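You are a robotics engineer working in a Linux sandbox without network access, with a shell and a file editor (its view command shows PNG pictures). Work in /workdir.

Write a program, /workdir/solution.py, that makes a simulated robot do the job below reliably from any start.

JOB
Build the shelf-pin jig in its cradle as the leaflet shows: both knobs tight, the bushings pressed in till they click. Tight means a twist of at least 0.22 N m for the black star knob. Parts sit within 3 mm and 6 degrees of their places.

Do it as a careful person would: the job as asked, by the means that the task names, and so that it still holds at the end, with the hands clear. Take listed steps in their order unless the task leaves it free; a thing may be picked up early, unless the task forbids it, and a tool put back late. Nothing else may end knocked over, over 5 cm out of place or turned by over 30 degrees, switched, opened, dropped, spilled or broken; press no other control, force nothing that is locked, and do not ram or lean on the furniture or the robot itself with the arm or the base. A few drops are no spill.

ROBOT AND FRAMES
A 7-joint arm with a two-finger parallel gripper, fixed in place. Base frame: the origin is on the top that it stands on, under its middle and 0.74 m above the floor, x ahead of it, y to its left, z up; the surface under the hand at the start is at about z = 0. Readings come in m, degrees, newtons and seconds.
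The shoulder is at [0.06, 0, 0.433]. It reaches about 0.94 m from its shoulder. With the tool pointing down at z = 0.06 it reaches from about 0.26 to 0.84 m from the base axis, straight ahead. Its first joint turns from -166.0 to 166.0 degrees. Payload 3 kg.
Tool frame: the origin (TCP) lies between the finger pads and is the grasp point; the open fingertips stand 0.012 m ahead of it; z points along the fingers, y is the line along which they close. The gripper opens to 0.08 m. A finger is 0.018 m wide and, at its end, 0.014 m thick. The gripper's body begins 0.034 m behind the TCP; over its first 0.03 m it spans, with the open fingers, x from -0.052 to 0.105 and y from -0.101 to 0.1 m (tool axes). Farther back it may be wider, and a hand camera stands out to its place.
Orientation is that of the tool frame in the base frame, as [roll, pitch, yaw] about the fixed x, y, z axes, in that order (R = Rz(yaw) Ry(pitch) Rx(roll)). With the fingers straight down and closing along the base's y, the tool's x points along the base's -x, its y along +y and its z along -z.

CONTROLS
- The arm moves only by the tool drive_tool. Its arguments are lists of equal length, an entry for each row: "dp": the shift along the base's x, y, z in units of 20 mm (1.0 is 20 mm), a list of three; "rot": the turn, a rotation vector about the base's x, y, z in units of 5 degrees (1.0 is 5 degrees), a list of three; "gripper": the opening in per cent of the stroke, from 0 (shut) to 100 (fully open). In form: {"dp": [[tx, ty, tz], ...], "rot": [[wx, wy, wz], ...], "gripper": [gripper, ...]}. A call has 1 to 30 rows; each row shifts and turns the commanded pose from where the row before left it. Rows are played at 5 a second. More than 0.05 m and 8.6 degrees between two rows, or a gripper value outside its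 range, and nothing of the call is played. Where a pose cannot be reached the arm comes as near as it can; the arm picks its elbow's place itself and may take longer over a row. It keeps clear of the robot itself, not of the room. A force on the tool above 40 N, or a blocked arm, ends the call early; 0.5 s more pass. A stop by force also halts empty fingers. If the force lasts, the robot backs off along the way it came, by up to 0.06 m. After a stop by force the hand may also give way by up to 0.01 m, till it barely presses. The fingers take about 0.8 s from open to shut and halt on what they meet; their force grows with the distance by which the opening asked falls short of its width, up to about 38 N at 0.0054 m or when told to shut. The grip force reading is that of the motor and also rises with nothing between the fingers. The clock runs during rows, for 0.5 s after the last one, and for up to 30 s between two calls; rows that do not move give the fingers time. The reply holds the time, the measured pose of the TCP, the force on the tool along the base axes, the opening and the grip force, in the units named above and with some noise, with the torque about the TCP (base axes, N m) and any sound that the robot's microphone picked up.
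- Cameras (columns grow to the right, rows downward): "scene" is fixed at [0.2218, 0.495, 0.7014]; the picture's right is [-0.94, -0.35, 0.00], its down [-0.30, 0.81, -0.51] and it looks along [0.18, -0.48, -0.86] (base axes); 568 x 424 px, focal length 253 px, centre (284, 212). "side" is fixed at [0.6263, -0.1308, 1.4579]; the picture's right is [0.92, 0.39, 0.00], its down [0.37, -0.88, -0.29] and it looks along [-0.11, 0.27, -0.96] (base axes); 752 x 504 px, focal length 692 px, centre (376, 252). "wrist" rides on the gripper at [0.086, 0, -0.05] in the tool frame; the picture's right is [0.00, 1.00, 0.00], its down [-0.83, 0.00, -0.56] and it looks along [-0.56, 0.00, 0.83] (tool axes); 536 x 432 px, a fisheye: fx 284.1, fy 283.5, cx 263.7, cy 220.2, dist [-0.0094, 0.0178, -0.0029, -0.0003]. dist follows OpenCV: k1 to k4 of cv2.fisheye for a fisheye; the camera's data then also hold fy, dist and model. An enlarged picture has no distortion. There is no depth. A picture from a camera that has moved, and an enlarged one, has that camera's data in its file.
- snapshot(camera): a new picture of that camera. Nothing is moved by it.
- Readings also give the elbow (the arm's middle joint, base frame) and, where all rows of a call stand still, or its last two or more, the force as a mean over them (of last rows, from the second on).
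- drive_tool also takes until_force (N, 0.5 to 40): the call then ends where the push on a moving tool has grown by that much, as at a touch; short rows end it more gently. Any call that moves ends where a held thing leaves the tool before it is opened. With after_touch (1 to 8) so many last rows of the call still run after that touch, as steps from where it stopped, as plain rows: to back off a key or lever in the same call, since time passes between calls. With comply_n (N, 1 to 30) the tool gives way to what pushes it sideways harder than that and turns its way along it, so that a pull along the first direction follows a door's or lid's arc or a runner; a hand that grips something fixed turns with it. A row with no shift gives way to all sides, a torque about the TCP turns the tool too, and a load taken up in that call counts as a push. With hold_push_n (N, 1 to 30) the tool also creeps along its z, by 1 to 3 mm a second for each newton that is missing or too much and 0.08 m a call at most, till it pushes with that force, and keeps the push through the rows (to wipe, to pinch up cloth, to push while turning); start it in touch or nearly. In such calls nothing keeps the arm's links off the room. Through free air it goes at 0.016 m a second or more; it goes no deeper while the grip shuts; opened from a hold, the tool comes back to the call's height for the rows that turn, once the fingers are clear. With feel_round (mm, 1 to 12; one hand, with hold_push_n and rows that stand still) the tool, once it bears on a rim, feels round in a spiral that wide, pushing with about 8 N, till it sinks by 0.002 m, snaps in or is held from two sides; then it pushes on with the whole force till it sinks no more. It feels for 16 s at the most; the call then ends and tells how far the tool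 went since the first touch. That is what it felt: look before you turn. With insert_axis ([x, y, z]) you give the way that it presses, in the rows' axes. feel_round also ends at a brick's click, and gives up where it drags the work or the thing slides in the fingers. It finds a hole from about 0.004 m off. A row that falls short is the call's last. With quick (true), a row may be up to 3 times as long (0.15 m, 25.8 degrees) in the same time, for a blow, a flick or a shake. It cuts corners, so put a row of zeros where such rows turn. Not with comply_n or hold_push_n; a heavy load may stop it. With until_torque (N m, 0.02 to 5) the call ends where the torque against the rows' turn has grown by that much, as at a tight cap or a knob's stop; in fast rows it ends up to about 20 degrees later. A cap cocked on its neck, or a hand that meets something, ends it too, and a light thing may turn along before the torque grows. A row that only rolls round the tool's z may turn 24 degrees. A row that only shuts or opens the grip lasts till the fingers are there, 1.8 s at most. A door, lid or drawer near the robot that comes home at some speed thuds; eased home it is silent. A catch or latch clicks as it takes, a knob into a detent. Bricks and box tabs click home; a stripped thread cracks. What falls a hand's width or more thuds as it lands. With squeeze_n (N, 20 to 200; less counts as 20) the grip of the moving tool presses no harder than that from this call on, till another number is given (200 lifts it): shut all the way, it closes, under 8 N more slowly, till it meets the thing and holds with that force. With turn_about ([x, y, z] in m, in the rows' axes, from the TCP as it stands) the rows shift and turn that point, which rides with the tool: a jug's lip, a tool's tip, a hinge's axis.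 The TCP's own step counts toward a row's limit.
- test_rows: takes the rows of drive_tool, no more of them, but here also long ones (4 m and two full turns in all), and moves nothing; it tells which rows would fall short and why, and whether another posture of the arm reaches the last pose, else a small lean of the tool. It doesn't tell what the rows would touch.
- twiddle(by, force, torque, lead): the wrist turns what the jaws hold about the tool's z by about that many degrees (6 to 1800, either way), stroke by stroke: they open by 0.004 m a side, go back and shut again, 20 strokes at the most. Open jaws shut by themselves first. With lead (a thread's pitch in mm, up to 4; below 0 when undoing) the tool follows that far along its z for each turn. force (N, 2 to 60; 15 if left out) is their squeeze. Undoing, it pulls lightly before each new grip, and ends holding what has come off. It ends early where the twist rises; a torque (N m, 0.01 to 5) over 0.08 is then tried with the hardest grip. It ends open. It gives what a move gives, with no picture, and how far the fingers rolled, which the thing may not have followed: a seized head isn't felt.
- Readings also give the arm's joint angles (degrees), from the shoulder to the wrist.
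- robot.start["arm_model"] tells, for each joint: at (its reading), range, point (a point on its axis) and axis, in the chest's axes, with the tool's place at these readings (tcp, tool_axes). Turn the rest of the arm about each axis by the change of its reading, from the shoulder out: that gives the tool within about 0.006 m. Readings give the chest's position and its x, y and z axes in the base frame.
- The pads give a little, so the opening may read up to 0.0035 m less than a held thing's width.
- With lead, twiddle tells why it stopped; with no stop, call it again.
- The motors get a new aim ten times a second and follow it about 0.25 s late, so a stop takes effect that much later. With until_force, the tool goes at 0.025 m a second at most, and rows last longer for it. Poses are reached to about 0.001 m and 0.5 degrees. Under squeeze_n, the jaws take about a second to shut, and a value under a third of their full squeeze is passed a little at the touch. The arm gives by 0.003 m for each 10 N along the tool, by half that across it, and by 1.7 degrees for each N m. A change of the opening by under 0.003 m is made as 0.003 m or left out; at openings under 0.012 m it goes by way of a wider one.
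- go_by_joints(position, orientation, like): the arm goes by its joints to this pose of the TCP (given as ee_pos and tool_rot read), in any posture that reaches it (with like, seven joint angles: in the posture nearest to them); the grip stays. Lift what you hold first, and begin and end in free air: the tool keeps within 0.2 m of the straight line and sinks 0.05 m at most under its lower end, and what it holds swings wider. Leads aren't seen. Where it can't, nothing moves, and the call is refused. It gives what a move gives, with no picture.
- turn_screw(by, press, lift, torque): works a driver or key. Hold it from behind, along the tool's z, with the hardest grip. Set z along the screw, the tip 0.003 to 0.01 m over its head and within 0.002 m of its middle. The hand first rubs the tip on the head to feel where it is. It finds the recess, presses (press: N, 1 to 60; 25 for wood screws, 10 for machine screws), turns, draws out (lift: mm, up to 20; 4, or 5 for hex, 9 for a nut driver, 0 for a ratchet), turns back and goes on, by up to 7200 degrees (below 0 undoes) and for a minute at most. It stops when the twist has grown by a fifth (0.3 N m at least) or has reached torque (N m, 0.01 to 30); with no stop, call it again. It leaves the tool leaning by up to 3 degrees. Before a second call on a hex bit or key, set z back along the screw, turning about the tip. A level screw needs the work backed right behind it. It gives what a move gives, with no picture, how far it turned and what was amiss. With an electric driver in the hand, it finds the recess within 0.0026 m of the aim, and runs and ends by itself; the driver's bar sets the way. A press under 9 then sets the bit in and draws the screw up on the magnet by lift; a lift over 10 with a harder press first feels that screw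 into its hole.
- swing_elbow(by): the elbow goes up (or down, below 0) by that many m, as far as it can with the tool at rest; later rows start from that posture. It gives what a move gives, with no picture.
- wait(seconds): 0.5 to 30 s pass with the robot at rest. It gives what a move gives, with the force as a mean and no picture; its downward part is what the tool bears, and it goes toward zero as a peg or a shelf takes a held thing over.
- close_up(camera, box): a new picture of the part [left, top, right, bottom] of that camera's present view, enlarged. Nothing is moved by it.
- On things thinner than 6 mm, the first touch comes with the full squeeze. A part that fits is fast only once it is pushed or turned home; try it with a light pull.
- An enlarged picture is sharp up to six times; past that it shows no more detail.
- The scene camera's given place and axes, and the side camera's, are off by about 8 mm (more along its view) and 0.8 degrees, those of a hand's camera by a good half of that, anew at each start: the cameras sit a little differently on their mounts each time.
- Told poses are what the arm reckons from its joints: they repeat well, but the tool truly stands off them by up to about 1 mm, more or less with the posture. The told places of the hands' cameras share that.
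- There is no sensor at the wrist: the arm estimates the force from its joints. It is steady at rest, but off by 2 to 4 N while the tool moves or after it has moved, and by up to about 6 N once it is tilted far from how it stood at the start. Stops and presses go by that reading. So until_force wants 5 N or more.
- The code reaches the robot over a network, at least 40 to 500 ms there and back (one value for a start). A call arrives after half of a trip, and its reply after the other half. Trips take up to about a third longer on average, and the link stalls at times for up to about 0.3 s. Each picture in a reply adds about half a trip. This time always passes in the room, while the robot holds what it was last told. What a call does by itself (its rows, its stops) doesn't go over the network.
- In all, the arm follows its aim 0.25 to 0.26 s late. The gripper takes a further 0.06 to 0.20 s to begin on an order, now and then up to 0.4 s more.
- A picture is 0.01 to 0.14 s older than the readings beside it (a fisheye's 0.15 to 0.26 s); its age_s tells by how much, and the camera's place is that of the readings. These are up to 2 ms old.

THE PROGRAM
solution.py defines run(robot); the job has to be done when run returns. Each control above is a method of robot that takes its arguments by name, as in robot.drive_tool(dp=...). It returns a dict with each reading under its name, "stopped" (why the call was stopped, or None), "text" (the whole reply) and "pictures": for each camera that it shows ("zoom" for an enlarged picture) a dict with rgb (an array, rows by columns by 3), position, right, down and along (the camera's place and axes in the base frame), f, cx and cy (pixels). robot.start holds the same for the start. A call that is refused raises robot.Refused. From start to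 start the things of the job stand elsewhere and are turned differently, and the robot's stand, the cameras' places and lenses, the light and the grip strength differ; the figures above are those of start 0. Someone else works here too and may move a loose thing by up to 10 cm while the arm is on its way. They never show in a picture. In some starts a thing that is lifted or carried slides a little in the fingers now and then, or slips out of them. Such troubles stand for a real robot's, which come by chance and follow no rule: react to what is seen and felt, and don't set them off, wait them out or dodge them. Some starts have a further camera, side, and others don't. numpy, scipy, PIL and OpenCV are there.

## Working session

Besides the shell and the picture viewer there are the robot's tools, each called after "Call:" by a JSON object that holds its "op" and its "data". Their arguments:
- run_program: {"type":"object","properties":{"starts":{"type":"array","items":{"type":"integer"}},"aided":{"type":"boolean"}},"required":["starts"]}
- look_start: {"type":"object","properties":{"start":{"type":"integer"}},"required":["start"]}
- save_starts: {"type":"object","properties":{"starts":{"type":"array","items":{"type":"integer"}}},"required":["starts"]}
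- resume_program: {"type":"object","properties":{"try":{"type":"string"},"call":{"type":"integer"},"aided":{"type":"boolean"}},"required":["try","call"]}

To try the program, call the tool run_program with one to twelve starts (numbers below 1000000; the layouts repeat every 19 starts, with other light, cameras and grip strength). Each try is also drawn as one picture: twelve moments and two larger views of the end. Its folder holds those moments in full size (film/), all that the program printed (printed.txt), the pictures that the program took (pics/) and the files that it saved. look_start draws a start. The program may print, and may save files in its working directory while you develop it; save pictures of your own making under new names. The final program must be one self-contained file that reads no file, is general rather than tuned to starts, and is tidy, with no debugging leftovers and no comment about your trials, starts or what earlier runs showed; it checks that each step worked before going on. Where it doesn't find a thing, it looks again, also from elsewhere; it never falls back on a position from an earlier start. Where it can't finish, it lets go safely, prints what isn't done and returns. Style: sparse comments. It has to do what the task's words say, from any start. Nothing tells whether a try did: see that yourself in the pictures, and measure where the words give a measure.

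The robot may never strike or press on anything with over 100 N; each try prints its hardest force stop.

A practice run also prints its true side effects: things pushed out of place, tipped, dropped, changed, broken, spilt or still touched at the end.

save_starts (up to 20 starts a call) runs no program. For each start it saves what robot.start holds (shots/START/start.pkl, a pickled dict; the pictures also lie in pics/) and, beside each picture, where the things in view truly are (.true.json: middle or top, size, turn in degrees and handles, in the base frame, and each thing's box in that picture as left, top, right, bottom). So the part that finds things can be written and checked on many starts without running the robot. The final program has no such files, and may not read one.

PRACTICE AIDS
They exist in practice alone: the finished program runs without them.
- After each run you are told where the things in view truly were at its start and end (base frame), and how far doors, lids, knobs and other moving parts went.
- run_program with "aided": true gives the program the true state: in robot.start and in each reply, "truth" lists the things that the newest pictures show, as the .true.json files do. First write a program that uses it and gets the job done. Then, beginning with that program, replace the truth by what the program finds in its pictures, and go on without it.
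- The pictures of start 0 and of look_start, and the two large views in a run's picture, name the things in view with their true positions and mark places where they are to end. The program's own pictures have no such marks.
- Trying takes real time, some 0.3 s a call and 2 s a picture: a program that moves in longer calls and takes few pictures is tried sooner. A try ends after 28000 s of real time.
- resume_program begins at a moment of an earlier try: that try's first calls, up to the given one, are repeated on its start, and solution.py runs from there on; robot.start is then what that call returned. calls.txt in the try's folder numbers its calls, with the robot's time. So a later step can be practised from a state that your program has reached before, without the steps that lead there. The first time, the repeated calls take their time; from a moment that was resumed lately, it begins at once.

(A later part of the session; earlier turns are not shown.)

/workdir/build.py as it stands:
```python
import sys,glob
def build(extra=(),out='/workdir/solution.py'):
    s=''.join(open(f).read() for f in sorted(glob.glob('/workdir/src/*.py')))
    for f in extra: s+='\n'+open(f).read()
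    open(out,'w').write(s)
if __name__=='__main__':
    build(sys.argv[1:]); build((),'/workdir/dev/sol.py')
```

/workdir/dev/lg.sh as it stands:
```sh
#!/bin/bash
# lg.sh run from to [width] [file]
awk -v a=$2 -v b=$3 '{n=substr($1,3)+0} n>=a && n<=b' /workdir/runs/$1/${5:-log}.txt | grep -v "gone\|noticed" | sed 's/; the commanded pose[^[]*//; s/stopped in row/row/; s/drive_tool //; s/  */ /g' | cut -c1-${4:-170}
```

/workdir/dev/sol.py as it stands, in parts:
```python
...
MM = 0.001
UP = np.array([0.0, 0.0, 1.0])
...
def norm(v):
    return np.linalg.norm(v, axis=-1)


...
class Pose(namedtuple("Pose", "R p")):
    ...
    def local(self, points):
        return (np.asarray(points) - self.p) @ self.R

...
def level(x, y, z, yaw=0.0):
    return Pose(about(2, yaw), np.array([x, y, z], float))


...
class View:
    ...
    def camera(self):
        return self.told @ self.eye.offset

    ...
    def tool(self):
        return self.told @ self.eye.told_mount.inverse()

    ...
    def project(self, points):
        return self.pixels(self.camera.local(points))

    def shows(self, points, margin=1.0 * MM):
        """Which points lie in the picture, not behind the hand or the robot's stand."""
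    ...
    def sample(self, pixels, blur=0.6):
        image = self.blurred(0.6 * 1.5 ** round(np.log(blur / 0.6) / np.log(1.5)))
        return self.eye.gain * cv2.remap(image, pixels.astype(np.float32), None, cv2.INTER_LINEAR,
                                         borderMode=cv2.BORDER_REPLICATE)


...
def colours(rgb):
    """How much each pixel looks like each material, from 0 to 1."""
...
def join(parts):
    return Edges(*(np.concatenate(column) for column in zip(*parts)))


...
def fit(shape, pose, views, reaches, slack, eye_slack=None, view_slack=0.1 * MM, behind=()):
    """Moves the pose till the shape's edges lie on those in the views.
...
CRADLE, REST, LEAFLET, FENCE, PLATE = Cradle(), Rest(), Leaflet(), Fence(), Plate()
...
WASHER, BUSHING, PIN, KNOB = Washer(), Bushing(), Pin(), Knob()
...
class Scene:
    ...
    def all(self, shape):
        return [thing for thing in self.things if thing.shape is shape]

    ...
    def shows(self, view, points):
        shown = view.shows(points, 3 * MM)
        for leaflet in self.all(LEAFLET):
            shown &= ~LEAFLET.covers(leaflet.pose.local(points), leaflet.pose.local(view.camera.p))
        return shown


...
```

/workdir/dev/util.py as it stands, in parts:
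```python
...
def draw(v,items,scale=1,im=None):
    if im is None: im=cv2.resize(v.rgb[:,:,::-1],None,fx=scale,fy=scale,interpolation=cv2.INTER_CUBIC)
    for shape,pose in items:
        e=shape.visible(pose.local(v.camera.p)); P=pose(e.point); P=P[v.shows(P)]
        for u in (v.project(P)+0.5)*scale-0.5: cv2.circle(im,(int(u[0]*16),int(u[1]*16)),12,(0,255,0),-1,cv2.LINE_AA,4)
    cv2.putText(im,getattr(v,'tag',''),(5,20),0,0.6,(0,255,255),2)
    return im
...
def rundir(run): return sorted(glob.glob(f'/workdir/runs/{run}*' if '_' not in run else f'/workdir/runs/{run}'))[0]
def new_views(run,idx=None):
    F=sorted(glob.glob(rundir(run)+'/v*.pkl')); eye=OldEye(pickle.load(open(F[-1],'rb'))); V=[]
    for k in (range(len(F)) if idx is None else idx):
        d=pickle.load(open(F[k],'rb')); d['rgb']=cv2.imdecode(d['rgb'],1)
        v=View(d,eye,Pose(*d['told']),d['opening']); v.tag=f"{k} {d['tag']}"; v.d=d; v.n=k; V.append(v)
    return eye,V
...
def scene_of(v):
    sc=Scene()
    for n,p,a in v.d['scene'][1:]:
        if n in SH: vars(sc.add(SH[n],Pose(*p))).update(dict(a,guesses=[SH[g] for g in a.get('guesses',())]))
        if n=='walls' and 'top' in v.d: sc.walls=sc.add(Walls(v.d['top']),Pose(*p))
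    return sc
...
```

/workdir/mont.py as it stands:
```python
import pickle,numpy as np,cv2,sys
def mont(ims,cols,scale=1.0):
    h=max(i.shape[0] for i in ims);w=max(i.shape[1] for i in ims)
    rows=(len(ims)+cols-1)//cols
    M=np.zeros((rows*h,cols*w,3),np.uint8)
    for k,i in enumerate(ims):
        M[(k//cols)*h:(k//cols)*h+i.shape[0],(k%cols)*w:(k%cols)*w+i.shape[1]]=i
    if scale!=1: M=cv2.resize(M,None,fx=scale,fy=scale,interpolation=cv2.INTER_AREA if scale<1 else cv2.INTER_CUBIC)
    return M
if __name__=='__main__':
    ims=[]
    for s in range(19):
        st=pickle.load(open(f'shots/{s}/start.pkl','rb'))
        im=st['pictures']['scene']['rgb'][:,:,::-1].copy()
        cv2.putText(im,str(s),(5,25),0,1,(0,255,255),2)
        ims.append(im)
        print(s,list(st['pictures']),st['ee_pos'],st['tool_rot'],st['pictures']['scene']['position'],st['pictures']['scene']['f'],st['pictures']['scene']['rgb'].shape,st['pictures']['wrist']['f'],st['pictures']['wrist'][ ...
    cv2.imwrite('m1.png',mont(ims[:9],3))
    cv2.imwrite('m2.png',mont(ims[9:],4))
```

View /workdir/runs/023_start26/film.png

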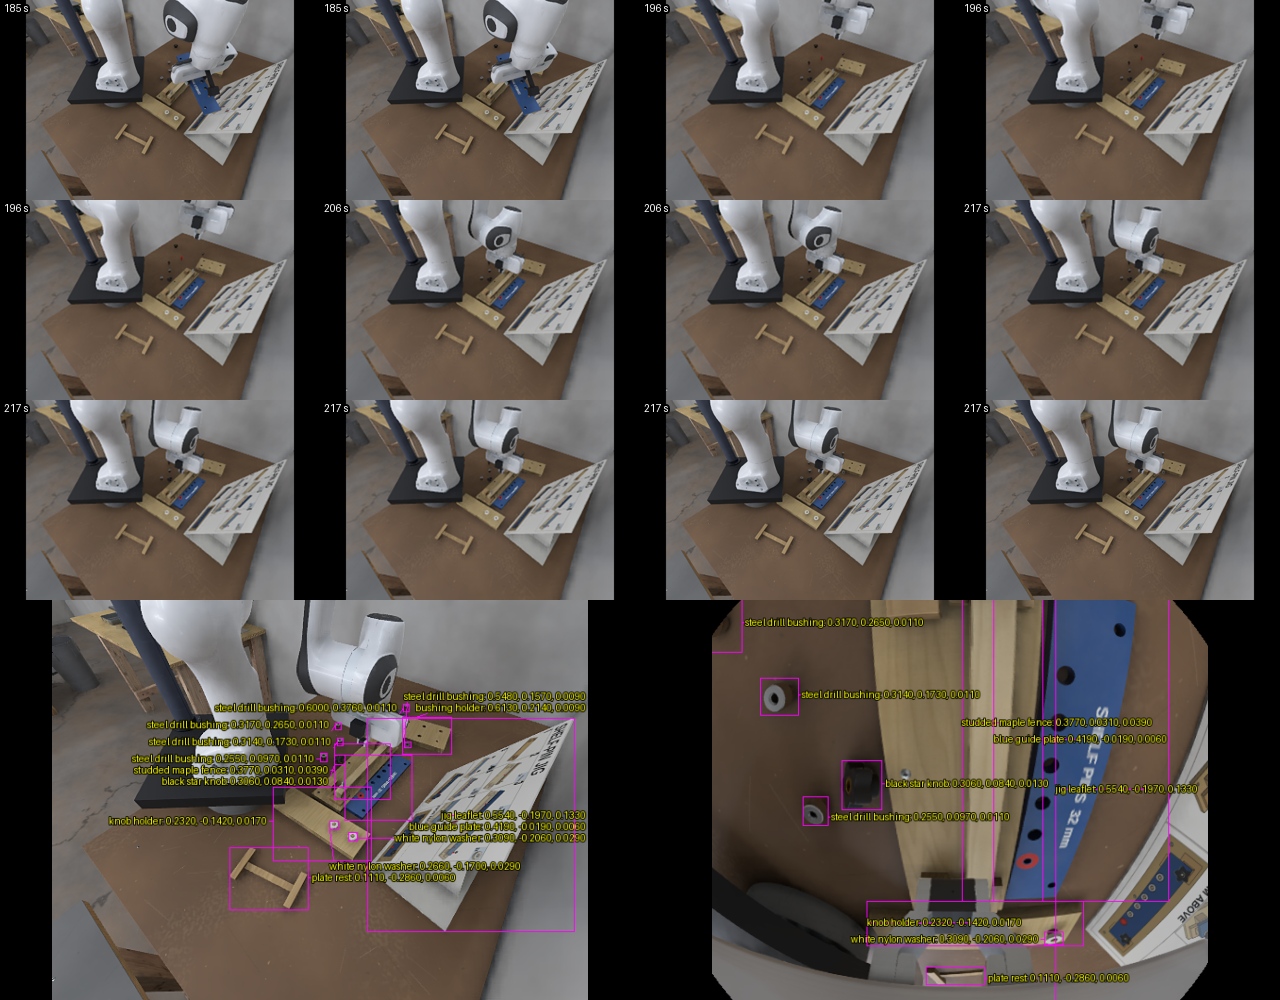

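```bash
cd /workdir; sed -n 1,400p src/c_vision.py
```

```text
# ---------------------------------------------------------------- pictures

TABLE_RGB = np.array([122.0, 90.0, 68.0])
# Colour directions in which the inside of an edge exceeds its outside.
ANY = np.zeros(3)
BRIGHT = unit([1, 1, 1])
DARK = -BRIGHT
BLUISH = unit([-1, -0.1, 1])
REDDISH = unit([1, -0.8, -0.4])
BRASSY = unit([1, 0.6, -0.6])
SOOTY = unit([-1, -0.5, 0.2])


class Eye:
    """What is known of the hand camera: its mount, its error, its colour cast."""

    def __init__(self, picture, tool):
        self.lens = picture
        self.mounts = []
        self.error = np.zeros(6)
        self.gain = np.ones(3)
        self.note(picture, tool)

    def note(self, picture, tool):
        axes = np.stack([picture["right"], picture["down"], picture["along"]], 1)
        told = Pose(Rotation.from_matrix(axes).as_matrix(), np.array(picture["position"], float))
        mount = tool.inverse() @ told
        self.mounts.append(np.r_[mount.p, turn_of(mount.R)])
        mean = np.median(self.mounts, 0) if len(self.mounts) < 4 else np.mean(self.mounts[1:], 0)
        self.told_mount = Pose(turn(mean[3:]), mean[:3])
        return told

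    @property
    def offset(self):
        return Pose(turn(self.error[3:]), self.error[:3])

    @property
    def mount(self):
        return self.told_mount @ self.offset


class View:
    def __init__(self, picture, eye, told, opening):
        self.eye, self.told, self.opening = eye, told, opening
        self.rgb = picture["rgb"]
        self.height, self.width = self.rgb.shape[:2]
        self.f = np.array([picture["f"], picture.get("fy", picture["f"])])
        self.centre = np.array([picture["cx"], picture["cy"]]) - 0.5
        self.dist = picture["dist"] if picture.get("model") == "fisheye" else None

    @property
    def camera(self):
        return self.told @ self.eye.offset

    @property
    def tool(self):
        return self.told @ self.eye.told_mount.inverse()

    @functools.lru_cache(maxsize=40)
    def blurred(self, blur):
        return cv2.GaussianBlur(self.rgb.astype(np.float32), (0, 0), blur)

    def _spread(self, t):
        return np.polyval([*self.dist[::-1], 1], t * t)

    def pixels(self, local):
        xy, z = local[..., :2], local[..., 2:]
        if self.dist is None:
            return self.centre + self.f * xy / np.maximum(z, 1e-4)
        r = norm(xy)[..., None] + 1e-12
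        t = np.minimum(np.arctan2(r, z), 1.4)
        return self.centre + self.f * xy / r * t * self._spread(t)

    def project(self, points):
        return self.pixels(self.camera.local(points))

    def shows(self, points, margin=1.0 * MM):
        """Which points lie in the picture, not behind the hand or the robot's stand."""
        uv = self.project(points)
        ok = np.all((uv > 3) & (uv < [self.width - 4, self.height - 4]), -1)
        if self.dist is not None:
            ok &= norm((uv - self.centre) / self.f) < 1.04
        origin = self.eye.mount.p
        ray = self.tool.local(points) - origin
        for x in (10.5 * MM, 0.0, -10.5 * MM):
            share = (x - origin[0]) / np.minimum(ray[..., 0], -1e-6)
            y = abs(origin[1] + share * ray[..., 1]) - self.opening / 2
            z = origin[2] + share * ray[..., 2]
            outer = np.interp(z, [-25 * MM, -4 * MM], [29 * MM, 15.5 * MM])
            finger = (y > -margin) & (y < outer + margin) & (z < 12.5 * MM + margin)
            ok &= ~((share < 1) & (finger | (z < -26 * MM)))
        origin = self.camera.p
        for z in STAND[0][2], STAND[1][2]:
            share = (z - origin[2]) / np.minimum(points[..., 2] - origin[2], -1e-6)
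            ok &= ~((share < 1) & in_box(origin + (points - origin) * share[..., None], STAND, 5 * MM))
        return ok

    def sample(self, pixels, blur=0.6):
        image = self.blurred(0.6 * 1.5 ** round(np.log(blur / 0.6) / np.log(1.5)))
        return self.eye.gain * cv2.remap(image, pixels.astype(np.float32), None, cv2.INTER_LINEAR,
                                         borderMode=cv2.BORDER_REPLICATE)


def ramp(value, low, high):
    return np.clip((value - low) / (high - low), 0, 1)


def colours(rgb):
    """How much each pixel looks like each material, from 0 to 1."""
    r, g, b = np.moveaxis(np.log((rgb + 8) / (TABLE_RGB + 8)), -1, 0)
    light, warmth, yellow = (r + g) / 2, r - b, 2 * g - r - b
    wood = ramp(yellow + 0.15 * np.maximum(light, 0), 0.07, 0.16)
    blue, red = ramp(warmth, -0.68, -0.85), ramp(r - g, 0.2, 0.4)
    grey = ramp(warmth, -0.15, -0.35) * (1 - blue) * (1 - red)
    black = ramp(light, -0.6, -0.9) * (1 - blue) * (1 - red)
    return {"wood": wood * (1 - blue) * ramp(warmth, -0.35, -0.25), "blue": blue, "red": red, "grey": grey,
            "black": black, "white": grey * ramp(light, 0.1, 0.35),
            "table": 1 - np.maximum.reduce([wood, blue, red, black, ramp(warmth, -0.1, -0.22)])}


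FAINT = 0.04
Edges = namedtuple("Edges", "point along out tint")
Fit = namedtuple("Fit", "pose score")


def join(parts):
    return Edges(*(np.concatenate(column) for column in zip(*parts)))


def select(edges, keep):
    return Edges(*(column[keep] for column in edges))


def edge_set(point, along, out, tint):
    return Edges(*(np.broadcast_to(a, point.shape) for a in (point, along, out, tint)))


def circle(radius, z, tint, x=0.0, y=0.0, count=32):
    out = heading(np.arange(count) * 360 / count)
    return edge_set((out * radius + [x, y, z]) * MM, np.cross(UP, out), out, tint)


def segment(a, b, out, tint, spacing=4.0):
    a, b = np.array(a, float), np.array(b, float)
    count = max(3, int(norm(b - a) / spacing))
    share = (np.arange(count)[:, None] + 0.5) / count
    return edge_set((a + (b - a) * share) * MM, unit(b - a), unit(out), tint)


def outline(corners, z, tint, spacing=4.0):
    """The edges of a level polygon whose corners run anticlockwise."""
    corners = np.c_[corners, np.full(len(corners), z)]
    return join(segment(a, b, np.cross(b - a, UP), tint, spacing)
                for a, b in zip(corners, np.roll(corners, -1, 0)))


def rectangle(x0, x1, y0, y1, z, tint, spacing=4.0):
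    return outline([(x0, y0), (x1, y0), (x1, y1), (x0, y1)], z, tint, spacing)


def flanks(radius, z0, z1, tint, camera, x=0.0, y=0.0, spacing=1.0):
    """The two sides of an upright cylinder as seen from the camera."""
    toward = camera / MM - [x, y, 0]
    spread = np.degrees(np.arccos(min(0.99, radius / (norm(toward[:2]) + 1e-9))))
    outs = heading(bearing(toward) + np.array([spread, -spread]))
    return join(segment(out * radius + [x, y, z0], out * radius + [x, y, z1], out, tint, spacing)
                for out in outs)


def corner(radius, z, low, high, tint, camera):
    """The part of a rim that is seen in outline; its two faces look up by low and high degrees."""
    rim = circle(radius, z, tint, count=int(5 * radius) + 8)
    below, above = (np.sum((rim.out * np.cos(a) + UP * np.sin(a)) * (camera - rim.point), 1)
                    for a in np.radians([low, high]))
    slope = np.tan(np.radians(low + high) / 2)
    return select(rim._replace(out=unit(rim.out + slope * UP)), below * above < 0)


def edge_response(view, uv, normal, tint, step, half):
    """Edge strength along each normal, at 2 * half + 1 places."""
    offsets = np.arange(-half - 1, half + 2) * step
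    line = uv[:, None] + offsets[:, None] * normal[:, None]
    apart = max(2.0, 1.5 * step)
    side = normal[:, None, ::-1] * [1, -1] * apart
    colour = view.sample(np.concatenate([line - side, line, line + side], 1), max(0.6, 0.7 * step))
    lines = colour.reshape(len(uv), 3, -1, 3)
    colour, askew = lines.mean(1), norm(lines[:, 0, 1:-1] - lines[:, 2, 1:-1]) * step / apart
    fall = colour[:, :-2] - colour[:, 2:]
    directed = np.einsum("nmc,nc->nm", fall, tint)
    strength = np.where(tint.any(1)[:, None], directed, norm(fall))
    strength = np.maximum(strength - 1.5 * askew, 0)
    return strength / (colour.mean((1, 2))[:, None] + 40) / min(1.0, step)


def search_edges(view, shape, pose, reach, behind=(), half=12):
    """The shape's visible edges, their response profiles and how they move with the pose."""
    camera = view.camera
    edges = shape.visible(pose.local(camera.p))
    edges = select(edges, view.shows(pose(edges.point)))
    for thing in behind:
        edges = select(edges, ~thing.shape.hides(thing.pose.local(pose(edges.point)), thing.pose.local(camera.p)))
    if len(edges.point) < 8:
        return None
    relative = camera.inverse() @ pose
    local = relative(edges.point)
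    uv = view.pixels(local)
    slope = np.stack([view.pixels(local + e * 1e-5) - uv for e in np.eye(3)], -1) / 1e-5
    tangent = np.einsum("nij,nj->ni", slope, edges.along @ relative.R.T)
    normal = unit(tangent[:, ::-1] * [1, -1])
    gradient = np.einsum("ni,nij->nj", normal, slope)
    sign = np.where(np.sum(gradient * (edges.out @ relative.R.T), 1) < 0, -1, 1)[:, None]
    normal, gradient = normal * sign, gradient * sign
    scale = np.median(norm(gradient))
    step = max(0.5, reach * scale / half)
    world = gradient @ camera.R.T
    jacobian = np.c_[world, np.cross(edges.point @ pose.R.T, world), -gradient, np.cross(gradient, local)]
    return edge_response(view, uv, normal, edges.tint, step, half), jacobian / step, step / view.f[0]


def nearest_peaks(response, expected, width):
    """Each profile's best peak near the expected place, and its weight."""
    half = response.shape[1] // 2
    before, here, after = response[:, :-2], response[:, 1:-1], response[:, 2:]
    place = np.arange(1 - half, half) + 0.5 * (before - after) / np.minimum(before - 2 * here + after, -1e-9)
    peak = (here >= before) & (here > after) & (here > FAINT / 6)
    worth = np.where(peak, here / (here + FAINT) / (1 + ((place - expected[:, None]) / width) ** 2), 0)
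    rows, best = np.arange(len(response)), worth.argmax(1)
    return np.where(peak[rows, best], place[rows, best], 0), worth[rows, best]


def best_shift(found, slack, reach):
    """The rigid shift, within reach, that brings the most edges onto responses."""
    axes = [np.linspace(-reach, reach, 13) if s > reach / 8 else [0.0] for s in slack[:3]]
    if len(found) == 1 and all(len(a) > 1 for a in axes):
        axes[2] = [0.0]
    shifts = np.array(list(itertools.product(*axes)))
    total = -0.02 * norm(shifts) / reach
    for response, jacobian, _ in found:
        half = response.shape[1] // 2
        wide = ndimage.maximum_filter1d(response, 3, axis=1)
        wide = np.pad(wide / (wide + FAINT), ((0, 0), (1, 1)))
        index = np.clip(np.rint(jacobian[:, :3] @ shifts.T).astype(int) + half + 1, 0, 2 * half + 2)
        total = total + np.take_along_axis(wide, index, 1).mean(0) / len(found)
    return shifts[total.argmax()]


def fit(shape, pose, views, reaches, slack, eye_slack=None, view_slack=0.1 * MM, behind=()):
    """Moves the pose till the shape's edges lie on those in the views.

    slack is the leeway along and about the base axes (mm, degrees). With eye_slack the
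    camera's error is found too. Edges that the things in behind hide are left out."""
    as_si = np.repeat([MM, np.radians(1)], 3)
    leeway = np.r_[np.multiply(slack, as_si), np.multiply(eye_slack or 0, as_si), np.full(3 * len(views), view_slack)]
    total, score = np.zeros(len(leeway)), 0.0
    for stage, reach in enumerate(reaches):
        found = {}
        for k, view in enumerate(views):
            result = search_edges(view, shape, pose.moved(total[12 + 3 * k:15 + 3 * k]), reach * MM, behind)
            if result:
                found[k] = result
        if not found:
            return Fit(pose, 0.0)
        response = np.concatenate([r for r, _, _ in found.values()])
        steps = np.concatenate([np.full(len(r), s) for r, _, s in found.values()])
        jacobian = np.zeros((len(response), len(leeway)))
        row = 0
        for k, (r, j, _) in found.items():
            jacobian[row:row + len(r), :12] = j
            jacobian[row:row + len(r), 12 + 3 * k:15 + 3 * k] = j[:, :3]
            row += len(r)
        change = np.zeros(len(leeway))
        if stage == 0 and eye_slack is None:
            change[:3] = best_shift(list(found.values()), leeway, reach * MM * 0.8)
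        scaled = jacobian * leeway
        for width in (5, 4, 3, 3, 2, 2):
            place, worth = nearest_peaks(response, jacobian @ change, width)
            weight = worth ** 2 / (0.5 + (0.002 / steps) ** 2)
            normal = scaled.T @ (scaled * weight[:, None]) + np.eye(len(leeway))
            change = leeway * np.linalg.solve(normal, scaled.T @ (weight * place) - total / np.maximum(leeway, 1e-12))
        total += change
        pose = Pose(turn(change[3:6]) @ pose.R, pose.p + change[:3])
        if eye_slack is not None:
            views[0].eye.error = views[0].eye.error + change[6:12]
        score = nearest_peaks(response, jacobian @ change, np.maximum(2, 0.002 / steps)[:, None])[1].mean()
    return Fit(pose, score)
```

```bash
cd /workdir; cat src/d_shapes.py; grep -n "seen in\|DONE pressing bushing 5" runs/020_start19/log.txt | tail -22 | head -8 | cut -c1-120; cat dev/sv.py
```

```text
# ---------------------------------------------------------------- the things' shapes (mm)

class Shape:
    """The solid as boxes and upright cylinders (x, y, radius, z0, z1), and the edges to look for.

    marks are its pieces that could be taken for a small part, and lies the turns that leave its
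    footprint much the same. A loose part is held at grip_height, which then is grip_depth ahead of the TCP."""
    name = ""
    boxes = ()
    cylinders = ()
    fixed_edges = None
    marks = None
    lies = [np.eye(3)]

    def __init__(self):
        self.rounds = np.reshape(self.cylinders, (-1, 5)) * MM
        hulls = [*self.boxes, *([[x - r, y - r, z0], [x + r, y + r, z1]] for x, y, r, z0, z1 in self.rounds)]
        self.bounds = np.array([np.min(hulls, (0, 1)), np.max(hulls, (0, 1))])
        rims = [circle(r, z, ANY, x, y, 16).point for x, y, r, *ends in self.cylinders for z in ends]
        self.points = np.concatenate([skin(box, 12)[:, :3] for box in self.boxes] + rims)
        self.marks = [self.points] if self.marks is None else self.marks
        self.balls = np.c_[self.points, np.zeros(len(self.points))]

    def edges(self, camera):
        return self.fixed_edges

    def distance(self, points):
        beyond = [np.maximum(low - points, points - high) for low, high in self.boxes]
        x, y, z = np.moveaxis(points, -1, 0)
        beyond += [np.stack([np.hypot(x - cx, y - cy) - r, np.maximum(z0 - z, z - z1)], -1)
                   for cx, cy, r, z0, z1 in self.rounds]
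        return np.min([norm(np.maximum(b, 0)) + np.minimum(b.max(-1), 0) for b in beyond], 0)

    def contains(self, points, margin=0.0):
        inside = np.zeros(points.shape[:-1], bool)
        for box in self.boxes:
            inside |= in_box(points, box, margin)
        x, y, z = np.moveaxis(points, -1, 0)
        for cx, cy, radius, z0, z1 in self.rounds:
            inside |= (np.hypot(x - cx, y - cy) < radius + margin) & (z > z0 - margin) & (z < z1 + margin)
        return inside

    def hides(self, points, camera):
        steps = SIGHT_STEPS.reshape((-1,) + (1,) * points.ndim)
        return self.contains(points + steps * unit(camera - points), -0.3 * MM).any(0)

    def visible(self, camera):
        edges = self.edges(camera)
        return select(edges, ~self.hides(edges.point, camera))


SIGHT_STEPS = np.geomspace(0.8, 45, 14) * MM


class Cradle(Shape):
    name = "cradle"
    boxes = [box_mm(-170, 170, -50, 50, 0, 12)] + [
        box_mm(s * x0, s * x1, *rest) for s in (-1, 1) for x0, x1, *rest in
        [(102.2, 132.2, -34.7, -8.7, 12, 38), (110, 158.3, -4.2, 7.3, 12, 23.3),
         (110, 158.3, 30.4, 41.9, 12, 23.3), (140.5, 158.3, -4.2, 41.9, 12, 23.3)]]
    screws = [circle(3.7, 12.2, BLUISH, x, -36, 20) for x in (-155, 0, 155)]
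    marks = [screw.point for screw in screws]
    lies = [about(2, yaw) for yaw in (0, 180)]
    fixed_edges = join(
        [rectangle(-170, 170, -50, 50, 12, BRIGHT)]
        + screws
        + [rectangle(x - 15, x + 15, -34.7, -8.7, 37.8, BRIGHT) for x in (-117.2, 117.2)])


class Board(Shape):
    marks = ()

    def __init__(self, name, x, y, z):
        self.name, self.boxes = name, [box_mm(-x / 2, x / 2, -y / 2, y / 2, 0, z)]
        self.fixed_edges = rectangle(-x / 2, x / 2, -y / 2, y / 2, z, BRIGHT, 6)
        super().__init__()


class Rest(Shape):
    name, marks = "plate rest", ()
    boxes = [box_mm(-78, 78, -7, 7, 0, 12), box_mm(-78, -62, -40, 40, 0, 12), box_mm(62, 78, -40, 40, 0, 12)]
    half = np.array([(62, -7), (62, -40), (78, -40), (78, 40), (62, 40), (62, 7)])
    fixed_edges = outline(np.r_[half, -half], 12, BRIGHT)


class Leaflet(Shape):
    """An easel; its origin is the middle of its front foot."""
    name, marks = "leaflet", ()
    boxes = [box_mm(-210, 210, 0, 193, 0, 265)]
    slope = np.array([0, 152, 263])
    face = unit(np.cross([1, 0, 0], slope))
    fixed_edges = join([segment([-210, 0, 0], [210, 0, 0], -slope, BRIGHT, 8),
                        segment([-210, 0, 0], slope + [-210, 0, 0], [-1, 0, 0], BRIGHT, 8),
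                        segment([210, 0, 0], slope + [210, 0, 0], [1, 0, 0], BRIGHT, 8)])

    def distance(self, points):
        return np.maximum(super().distance(points), points @ self.face) - 4 * MM

    def contains(self, points, margin=0.0):
        return super().contains(points, margin) & (points @ self.face < margin)

    def hides(self, points, camera):
        return np.zeros(points.shape[:-1], bool)

    def covers(self, points, camera):
        """Whether the sight lines to the points pass through the easel."""
        share = (camera @ self.face) / ((camera - points) @ self.face + 1e-12)
        crossing = camera + (points - camera) * share[..., None]
        return (share > 0) & (share < 1) & in_box(crossing, self.bounds, 0.012) | in_box(points, self.bounds, 0.008)


class Fence(Shape):
    name = "fence"
    width, grip_height, grip_depth = 22 * MM, 5 * MM, 1.5 * MM
    studs = (-118, 118)
    boxes = [box_mm(-140, 140, -11, 11, -13, 13)]
    cylinders = [(x, 0, 4, 13, 39) for x in studs]
    marks = [np.r_[circle(5, 13, ANY, x).point, circle(5, 40, ANY, x).point] for x in studs]
    lies = [about(0, roll) for roll in (0, 90, -90)]
    top = rectangle(-140, 140, -11, 11, 12.5, BRIGHT)
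    side = rectangle(-140, 140, -13, 13, 10.5, BRIGHT)
    fixed_edges = join(circle(radius, z, ANY, x, 0, 16) for x in studs for radius, z in ((3, 40.3), (4, 38.9)))

    def edges(self, camera):
        face = self.top
        if camera[2] < 0.6 * abs(camera[1]):
            face = Edges(*(column @ about(0, 90 * np.sign(camera[1])) for column in self.side[:3]), self.side.tint)
        return join([face, self.fixed_edges] + [flanks(4, *side, camera, x, spacing=2) for x in self.studs
                                                for side in ((14, 26, BLUISH), (26, 39, ANY))])


class Plate(Shape):
    name = "guide plate"
    width, grip_height, grip_depth = 58 * MM, 0.0, 7 * MM
    stud_holes = [(-118, 18), (118, 18)]
    bushing_holes = [(x, -17) for x in (-80, -48, -16, 16, 48)]
    pin_hole = (80, -17)
    boxes = [box_mm(-140, 140, -29, 29, -6, 6)]
    lies = [about(2, yaw) @ about(0, roll) for roll in (0, 180) for yaw in (0, 180)]
    rim = rectangle(-140, 140, -29, 29, 0, BLUISH, 8)
    face_marks = ([rectangle(-62, 62, 11, 17, 6, ANY).point, circle(8.5, 6, ANY, *pin_hole).point]
                  + [circle(3, 6, ANY, *hole).point for hole in stud_holes + bushing_holes])
    fixed_edges = join([circle(10.4, 6.1, REDDISH, *pin_hole, 24), circle(4.45, 6.1, -REDDISH, *pin_hole, 12),
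                        circle(3.5, -5.8, DARK, *pin_hole, 20)]
                       + [circle(6.2, z, DARK, *hole, 20) for hole in bushing_holes for z in (5.8, -5.8)]
                       + [circle(4.5, z, DARK, *hole, 16) for hole in stud_holes for z in (5.2, -5.2)])

    def edges(self, camera):
        facing = np.sign(np.sum(self.rim.out * (camera - self.rim.point), 1))
        return join([self.fixed_edges, self.rim._replace(point=self.rim.point - np.outer(facing, UP) * 5.8 * MM)])


class Turned(Shape):
    """A round part; its rims, sides and corners hold the arguments of circle, flanks and corner."""
    rims = sides = corners = ()
    spins = (0,)

    def __init__(self):
        self.cylinders = self.cylinders or [(0, 0, radius, z0, z1) for radius, z0, z1, _ in self.sides]
        self.circles = [circle(*rim) for rim in self.rims]
        super().__init__()

    def edges(self, camera):
        return join(self.circles + [flanks(*side, camera, spacing=1.5) for side in self.sides]
                    + [corner(*rim, camera) for rim in self.corners])


class Washer(Turned):
    name = "washer"
    rims = [(11, 2.5, ANY), (11, -2.5, ANY), (5.05, 3, ANY)]
    sides = [(11, -3, 3, BLUISH)]
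    width, grip_height, grip_depth = 22 * MM, 0.0, 7.5 * MM


class Bushing(Turned):
    name = "bushing"
    rims = [(9, 11, ANY), (9.85, 10.15, ANY), (4.45, 11, ANY), (3.2, 9.4, DARK), (9.8, 0.4, ANY), (5.95, -9.3, ANY),
            (4.42, -11, ANY), (3.2, -11, ANY)]
    sides = [(9.9, 0.5, 10, ANY), (6, -9.3, 0, ANY)]
    width, grip_height, grip_depth = 20 * MM, 5.5 * MM, 8 * MM
    cylinders = [(0, 0, 10, 0, 10), (0, 0, 9, 9, 11), (0, 0, 6, -9.5, 1), (0, 0, 4.6, -11, -9)]

    def contains(self, points, margin=0.0):
        countersink = norm(points[..., :2]) < points[..., 2] - 6.5 * MM
        return super().contains(points, margin) & ~countersink


class Pin(Turned):
    name = "index pin"
    width, grip_height, grip_depth = 16 * MM, 6 * MM, 2.5 * MM
    sides = [(7.95, 14.5, 16.5, REDDISH), (6.8, 0, 12, REDDISH), (8, -5, -2.2, REDDISH), (3.1, -16, -5, ANY)]
    corners = [(1.75, -17.7, -90, -42, ANY), (3.1, -16.05, -42, 0, ANY), (7.93, -5.05, -90, 0, REDDISH),
               (8, -2.2, 0, 31, REDDISH), (7.9, 14.6, -31, 0, REDDISH), (7.9, 16.4, 0, 22, REDDISH),
               (7.4, 17.5, 22, 66, REDDISH), (6.6, 17.9, 66, 90, REDDISH)]
    cylinders = [(0, 0, 8, 14, 16.8), (0, 0, 6.8, -5, 18), (0, 0, 8, -5, -1.8), (0, 0, 3.1, -16.4, -4),
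                 (0, 0, 1.7, -18, -16)]


class Knob(Turned):
    name = "knob"
    width, grip_height, grip_depth = 35 * MM, 5 * MM, 5.5 * MM
    rims = [(6, 10.6, BRASSY), (4.3, 10.6, -BRASSY), (5.95, -10.5, BRASSY), (4.3, -10.5, -BRASSY)]
    sides = [(9.5, -10, -1.5, SOOTY)]
    corners = [(9.35, -10.6, -90, 0, SOOTY)]
    cylinders = [(0, 0, 18, -1.6, 11), (0, 0, 9.5, -11, 0)]
    spins = range(0, 72, 12)

    @staticmethod
    def lobe(degrees):
        return 15.45 + 2.7 * np.cos(np.radians(5 * degrees))

    def __init__(self):
        super().__init__()
        degrees = np.arange(360.0)
        self.rim = heading(degrees) * self.lobe(degrees)[:, None]
        self.along = unit(np.roll(self.rim, -1, 0) - np.roll(self.rim, 1, 0))
        self.out = np.cross(self.along, UP)

    def edges(self, camera):
        facing = np.sum(self.out * (camera / MM - self.rim), 1) > 0
        edges = [segment(self.rim[k], self.rim[k] + 10 * UP, self.out[k], SOOTY, 2)
                 for k in np.flatnonzero(facing != np.roll(facing, 1)) if self.lobe(k) > 15]
        for z, face in ((10.7, UP), (-1.4, -UP)):
            star = edge_set((self.rim - 0.3 * self.out + z * UP) * MM, self.along, unit(self.out + face), SOOTY)
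            edges.append(select(star, np.flatnonzero(facing != ((camera - 5 * MM) @ face > 0))[::4]))
        return join([super().edges(camera), *edges])

    def contains(self, points, margin=0.0):
        x, y, z = np.moveaxis(points, -1, 0) / MM
        margin = margin / MM
        radius = np.where(z > -1.6 - margin, self.lobe(bearing((x, y))), 9.5)
        return (np.hypot(x, y) < radius + margin) & (abs(z) < 10.8 + margin)


CRADLE, REST, LEAFLET, FENCE, PLATE = Cradle(), Rest(), Leaflet(), Fence(), Plate()
BUSHING_HOLDER, KNOB_HOLDER = Board("bushing holder", 180, 130, 18), Board("knob holder", 260, 80, 18)
WASHER, BUSHING, PIN, KNOB = Washer(), Bushing(), Pin(), Knob()


276:[c884 1310s v213] seen in [ 0.06 -0.04 -2.18] 0.06456 0.4278
278:[c892 1316s v217] seen in [-0.09 -0.04 -1.99] 0.146 0.3209
288:[c928 1357s v227] seen in [ 0.13 -0.21  0.17] 0.151 0.4105
290:[c936 1364s v231] seen in [-0.01 -0.39  0.27] 0.3367 0.3909
292:[c938 1366s v232] seen in [ 0.55 -0.32 -0.91] 0.4477 0.3354
294:[c946 1372s v236] seen in [ 0.35 -0.93  0.08] 0.8146 0.4056
306:[c982 1413s v246] seen in [0.1  0.24 0.4 ] 0.1837 0.3693
308:[c990 1420s v250] seen in [0.25 0.21 0.83] 0.2197 0.3886
# sv.py run idx,idx,... [cols] [scale] [nodraw]
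from util import *
run=sys.argv[1]; idx=[int(k) for k in sys.argv[2].split(',')]
cols=int(sys.argv[3]) if len(sys.argv)>3 else 3; sc=float(sys.argv[4]) if len(sys.argv)>4 else 0.6
eye,V=new_views(run,idx); ims=[]
for v in V:
    items=[] if len(sys.argv)>5 else [(t.shape,t.pose) for t in scene_of(v).things[1:] if norm(t.pose.p-v.camera.p)<0.4 and not getattr(t,'guesses',0)]
    if v.d.get('load') and len(sys.argv)<=5: items.append((SH[v.d['load'][0]],v.tool@Pose(*v.d['load'][1])))
    im=draw(v,items); k=800*sc/max(im.shape[:2]); ims.append(cv2.resize(im,None,fx=k,fy=k,interpolation=cv2.INTER_AREA if k<1 else cv2.INTER_CUBIC))
cv2.imwrite('/workdir/m1.png',mont(ims,cols))
```

```bash
cd /workdir/dev; cat > t20.py <<'E'
from util import *
ims=[]
for run,idx in (('020_start19',[212,226,231,228]),):
    eye,V=new_views(run,idx)
    for v in V:
        sc=scene_of(v); seat=sc.all(PLATE)[0].pose@level(.080,-.017,.011)
        f=fit(PIN,seat,[v],[3,1.5,1],[0.3,0.3,3,0.5,0.5,6],view_slack=0.2*MM); g=fit(PIN,seat,[v],[3,1.5,1],[0.3,0.3,3,0.5,0.5,6],view_slack=0.2*MM,behind=sc.all(PLATE))
        print(seat.local(f.pose.p)/MM,f.score,seat.local(g.pose.p)/MM,g.score)
        im=draw(v,[(PIN,g.pose)]); u=v.project(seat.p).astype(int); r=int(0.03*v.f[0]/norm(v.camera.p-seat.p))
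        ims.append(cv2.resize(im[max(0,u[1]-r):u[1]+r,max(0,u[0]-r):u[0]+r],(300,300)))
eye,V=new_views('020_start19',[28,29])
for v in V:
    ims.append(cv2.resize(draw(v,[(FENCE,v.tool@Pose(*v.d['load'][1]))],2)[100:800,180:880],(600,600)))
cv2.imwrite('/workdir/m1.png',np.vstack([np.hstack(ims[:4]),np.hstack(ims[4:])]))
E
python3 t20.py; ./lg.sh 020_start19 90 125 170
```

```text
[ 0.06 -0.04 -2.18] 0.42782124466416604 [ 0.06 -0.05 -2.17] 0.4941295085046904
[-0.18 -0.65 -0.63] 0.3927631990923863 [-0.17 -0.65 -0.62] 0.3981969282015008
[ 0.55 -0.32 -0.91] 0.33540080656804017 [ 0.55 -0.33 -0.92] 0.3264336361529072
[-0.24 -0.41 -1.6 ] 0.423842936185639 [-0.23 -0.44 -1.62] 0.5288373730700806
[c91 128s v28] last look [487.74 86.9 13.44] yaw 20.24 tilt 0.1 score 0.75
[c94 134s v28] gripped 21.7 [ 0.02 -0.24 6.56] yaw 179.96 tilt 179.5
[c98 138s v29] in hand [ 0.48 -0.19 6.58] yaw 180.00 tilt 179.8 score 0.71 [ 0. 0. -1.] 21.7
[c100 140s v29] bring [425.45 288.77 40.57] yaw -179.07 tilt 179.8 [ 41.8 29.1 -2.2 140.3 6.6 10.7 32. ]
[c103 142s v30] in hand [ 0.97 1.54 -0.94] yaw 180.00 tilt 179.4 score 0.44 [ 0.01 0. -1. ] 21.7
[c106 147s v30] {'until_force': 7} [425.5 287.3 32.1] F [-1.3 -0.5 0.3] w 21.7 row 3: asked
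[c107 152s v30] {'hold_push_n': 8, 'feel_round': 3, 'insert_axis': [0, 0, -1]} [425.2 288.2 31.9] F [ 0.8 1. -1. ] w 21.7 row 2: it sank and bears again, or is held from 
[c107 152s v30] felt [-0.75 1.15 7.85]
[c108 159s v30] {'hold_push_n': 8, 'feel_round': 5, 'insert_axis': [0, 0, -1]} [425.9 287.2 31.7] F [1.6 0.3 1.2] w 21.7 row 2: it sank and bears again, or is held from t
[c108 159s v30] felt [-0.04 0.15 7.65]
[c108 159s v30] lowered [-0.04 0.15 7.65]
[c108 159s v30] TROUBLE the fence did not go in
[c112 162s v30] bring [425.93 287.05 33.04] yaw -179.07 tilt 179.4 [ 41.5 30.3 -2.1 139.7 7. 10.3 31.8]
[c115 164s v31] in hand [ 0.98 2.29 -3.52] yaw 180.00 tilt 179.5 score 0.45 [ 0.01 0. -1. ] 21.7
[c117 168s v31] {'until_force': 7} [425.5 287.3 35.4] F [ 1.2 -1.4 -0.7] w 21.9 row 4: asked
[c118 174s v31] {'hold_push_n': 8, 'feel_round': 3, 'insert_axis': [0, 0, -1]} [424.5 287.9 32.2] F [1.1 0.4 0.9] w 21.7 row 2: it sank and bears again, or is held from t
[c118 174s v31] felt [-1.39 1.6 10.76]
[c119 181s v31] {'hold_push_n': 8, 'feel_round': 5, 'insert_axis': [0, 0, -1]} [424.4 287.5 32.5] F [ 1.1 0.4 -2.3] w 21.7 row 2: the force on the tool passed its limit a
[c119 181s v31] felt [-1.48 1.2 11.05]
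[c119 181s v31] lowered [-1.48 1.2 11.05]
[c119 181s v31] TROUBLE the fence did not go in
[c123 184s v31] bring [425.93 286.29 30.47] yaw -179.07 tilt 179.5 [ 41.1 30.8 -1.9 139.6 6.8 10. 31.8]
```

View /workdir/m1.png

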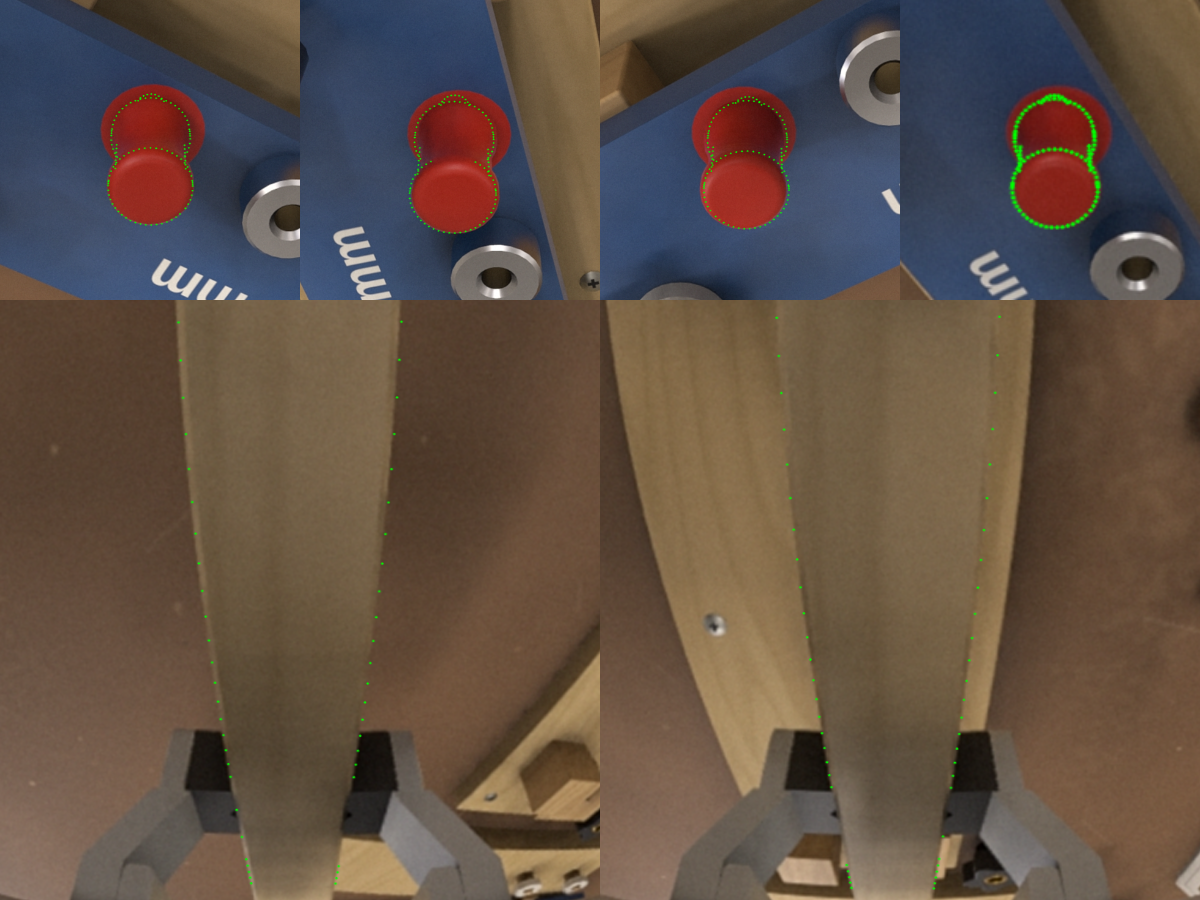

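```bash
cd /workdir/dev; cat > t20.py <<'E'
from util import *
for run in ('020_start19','020_start18'):
    n=len(glob.glob(rundir(run)+'/v*.pkl'))
    eye,V=new_views(run,range(120,n,1)); out=[]
    for v in V:
        sc=scene_of(v)
        if v.dist is not None or not sc.all(PLATE): continue
        seat=sc.all(PLATE)[0].pose@level(.080,-.017,.011)
        if not v.shows(seat(PIN.points)).all(): continue
        g=fit(PIN,seat,[v],[3,1.5,1],[0.3,0.3,3,0.5,0.5,6],view_slack=0.2*MM,behind=sc.all(PLATE))
        red=colours(v.sample(v.project(seat(UP*np.arange(-5,19,2)[:,None]*MM))[None]))['red'].mean()
        out.append(f"{v.n}:{g.score:.2f}/{red:.2f}/{seat.local(g.pose.p)[2]/MM:.1f}")
    print(run,' '.join(out))
E
python3 t20.py; grep -n "DONE pressing bushing 5" ../runs/020_start1[89]/log.txt; ./lg.sh 020_start19 870 935 130
```

```text
020_start19 185:0.04/0.33/1.8 188:0.38/1.00/0.7 190:0.36/1.00/0.8 192:0.51/1.00/-1.1 193:0.49/1.00/-1.0 195:0.52/1.00/-1.2 197:0.45/1.00/0.4 199:0.44/1.00/0.3 201:0.42/1.00/-0.8 202:0.39/1.00/0.0 204:0.09/0.42/-1.6 207:0.11/1.00/-1.1 209:0.13/1.00/-0.7 211:0.51/1.00/-2.2 212:0.49/1.00/-2.2 214:0.54/1.00/-2.0 216:0.18/1.00/-0.8 218:0.20/1.00/-1.2 220:0.53/1.00/-2.3 221:0.46/1.00/-1.8 223:0.04/0.42/-0.3 226:0.40/1.00/-0.6 228:0.53/1.00/-1.6 230:0.37/1.00/-0.8 231:0.33/1.00/-0.9 233:0.41/1.00/-0.9 235:0.52/1.00/-1.2 237:0.54/1.00/-1.6 239:0.45/1.00/-1.2 240:0.32/1.00/-0.3 242:0.15/0.33/0.1 243:0.15/0.36/-0.2 245:0.18/1.00/-0.3 247:0.18/1.00/-0.3 249:0.50/1.00/-1.5 250:0.42/1.00/-1.9 252:0.49/1.00/-1.9 254:0.40/1.00/-0.8 256:0.41/1.00/-0.8 258:0.48/1.00/-2.2 259:0.48/1.00/-1.8 261:0.14/0.33/-1.8 264:0.46/1.00/1.0 266:0.42/1.00/0.5 268:0.52/1.00/-2.0 269:0.47/1.00/-1.9 271:0.51/1.00/-1.5 273:0.42/1.00/0.6 275:0.44/1.00/0.1 277:0.52/1.00/-1.7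 278:0.42/1.00/1.5 280:0.41/1.00/1.5 282:0.38/1.00/1.5 284:0.53/1.00/-1.2 286:0.55/1.00/-1.0 288:0.39/1.00/1.7 289:0.46/1.00/0.4 291:0.13/0.42/-0.7 294:0.19/1.00/-0.4 296:0.19/1.00/-0.6 298:0.54/1.00/-2.5 299:0.46/1.00/-2.7 301:0.53/1.00/-2.3 303:0.19/1.00/-1.0 305:0.17/1.00/-0.9 307:0.52/1.00/-2.4 308:0.11/1.00/-1.3 310:0.15/0.33/-1.4 313:0.39/1.00/-0.5 315:0.39/1.00/-0.1 317:0.50/1.00/-1.9
020_start18 168:0.00/0.00/-0.0 186:0.08/0.33/-1.5 189:0.46/1.00/2.2 191:0.33/1.00/4.2 193:0.11/1.00/-0.9 194:0.11/1.00/-0.9 196:0.18/1.00/-1.6 198:0.48/0.91/1.1 200:0.36/1.00/0.2 213:0.22/1.00/-2.3 215:0.38/1.00/0.2 227:0.45/1.00/-0.8 236:0.54/1.00/-1.6 240:0.37/1.00/0.5 242:0.48/1.00/-2.0 243:0.45/1.00/0.4 245:0.08/0.42/-1.8 248:0.13/1.00/1.8 250:0.21/1.00/-2.9 252:0.19/1.00/0.0 253:0.10/1.00/-0.5 255:0.27/1.00/-0.6 257:0.51/1.00/1.5 266:0.22/1.00/-2.9 268:0.13/1.00/-0.6 279:0.57/1.00/-1.2 288:0.52/1.00/-2.0 292:0.19/1.00/-0.6 294:0.22/1.00/-3.4 295:0.07/1.00/-0.9 297:0.03/0.25/-1.9 300:0.09/1.00/-0.5 302:0.20/1.00/-3.2 304:0.12/1.00/-0.6 305:0.05/1.00/-1.1 307:0.20/1.00/-1.4 309:0.52/1.00/1.8 318:0.22/1.00/-2.0 320:0.13/1.00/-0.5 331:0.54/1.00/-1.2 340:0.45/1.00/-0.9 349:0.50/1.00/-2.0 353:0.20/1.00/-1.0 355:0.26/1.00/-3.6 356:0.09/1.00/-2.3 358:0.05/0.50/0.5 361:0.43/1.00/0.9 363:0.21/1.00/-2.5 365:0.37/1.00/-0.2 366:0.37/1.00/-0.3 368:0.39/1.00/-0.1 370:0.53/1.00/1.0 377:0.60/1.00/-1.2 386:0.52/1.00/-1.4 390:0.39/1.00/0.4 392:0.44/1.00/-0.8 393:0.37/1.00/0.8 395:0.03/0.33/0.7 396:0.03/0.42/-0.3 398:0.44/1.00/-0.4 400:0.51/1.00/-1.3 402:0.24/1.00/-2.2
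../runs/020_start18/log.txt:244:[c814 1278s v180] DONE pressing bushing 5
../runs/020_start19/log.txt:246:[c784 1209s v179] DONE pressing bushing 5
[c874 1301s v208] seen in [0. 0.06 0.88] 0.06486 0.4029
[c882 1308s v212] recognised index pin [506.32 251.04 56.07] yaw -51.88 tilt 10.8@70 score 0.46 [index pin] on plate
[c882 1308s v212] seen in [ 0.26 -0.12 0.31] 0.1789 0.3929
[c882 1308s v212] TROUBLE the index pin does not sit right
[c884 1310s v213] seen in [ 0.06 -0.04 -2.18] 0.06456 0.4278
[c892 1316s v217] recognised index pin [509.32 253.04 55.93] yaw 38.20 tilt 8.1@163 score 0.46 [index pin] on plate
[c892 1316s v217] seen in [-0.09 -0.04 -1.99] 0.146 0.3209
[c900 1323s v221] recognised index pin [509.36 252.67 55.94] yaw 103.42 tilt 8.6@153 score 0.47 [index pin] on plate
[c903 1329s v221] grasp index pin [509.36 252.67 55.94] yaw 103.42 tilt 8.6@153 tool [508.57 253.08 67.37] yaw -31.58 tilt 180.0 [
[c905 1330s v222] last look [509.57 252.45 56.01] yaw 103.47 tilt 8.6@153 score 0.42
[c908 1336s v222] gripped 13.9 [ 0.66 -0.12 11.29] yaw -135.09 tilt 171.6@176
[c912 1341s v223] in hand [-1.85 -0.09 11.83] yaw -135.46 tilt 179.8 score 0.73 [-0. -0. -1.] 13.9
[c914 1342s v223] bring [508.16 254.74 75.81] yaw -14.32 tilt 179.8 [ 23.3 26.8 5.4 132.8 -6.4 20.7 -131.5]
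[c920 1346s v226] in hand [-1.76 -0.05 11.81] yaw -135.04 tilt 179.4 score 0.78 [-0.01 -0.01 -1. ] 13.9
[c920 1346s v226] target [ 0.21 -1.76 0.11] 0.7654
[c923 1352s v226] lowered [0.63 0.17 0.59]
[c928 1357s v227] seen in [ 0.13 -0.21 0.17] 0.151 0.4105
```

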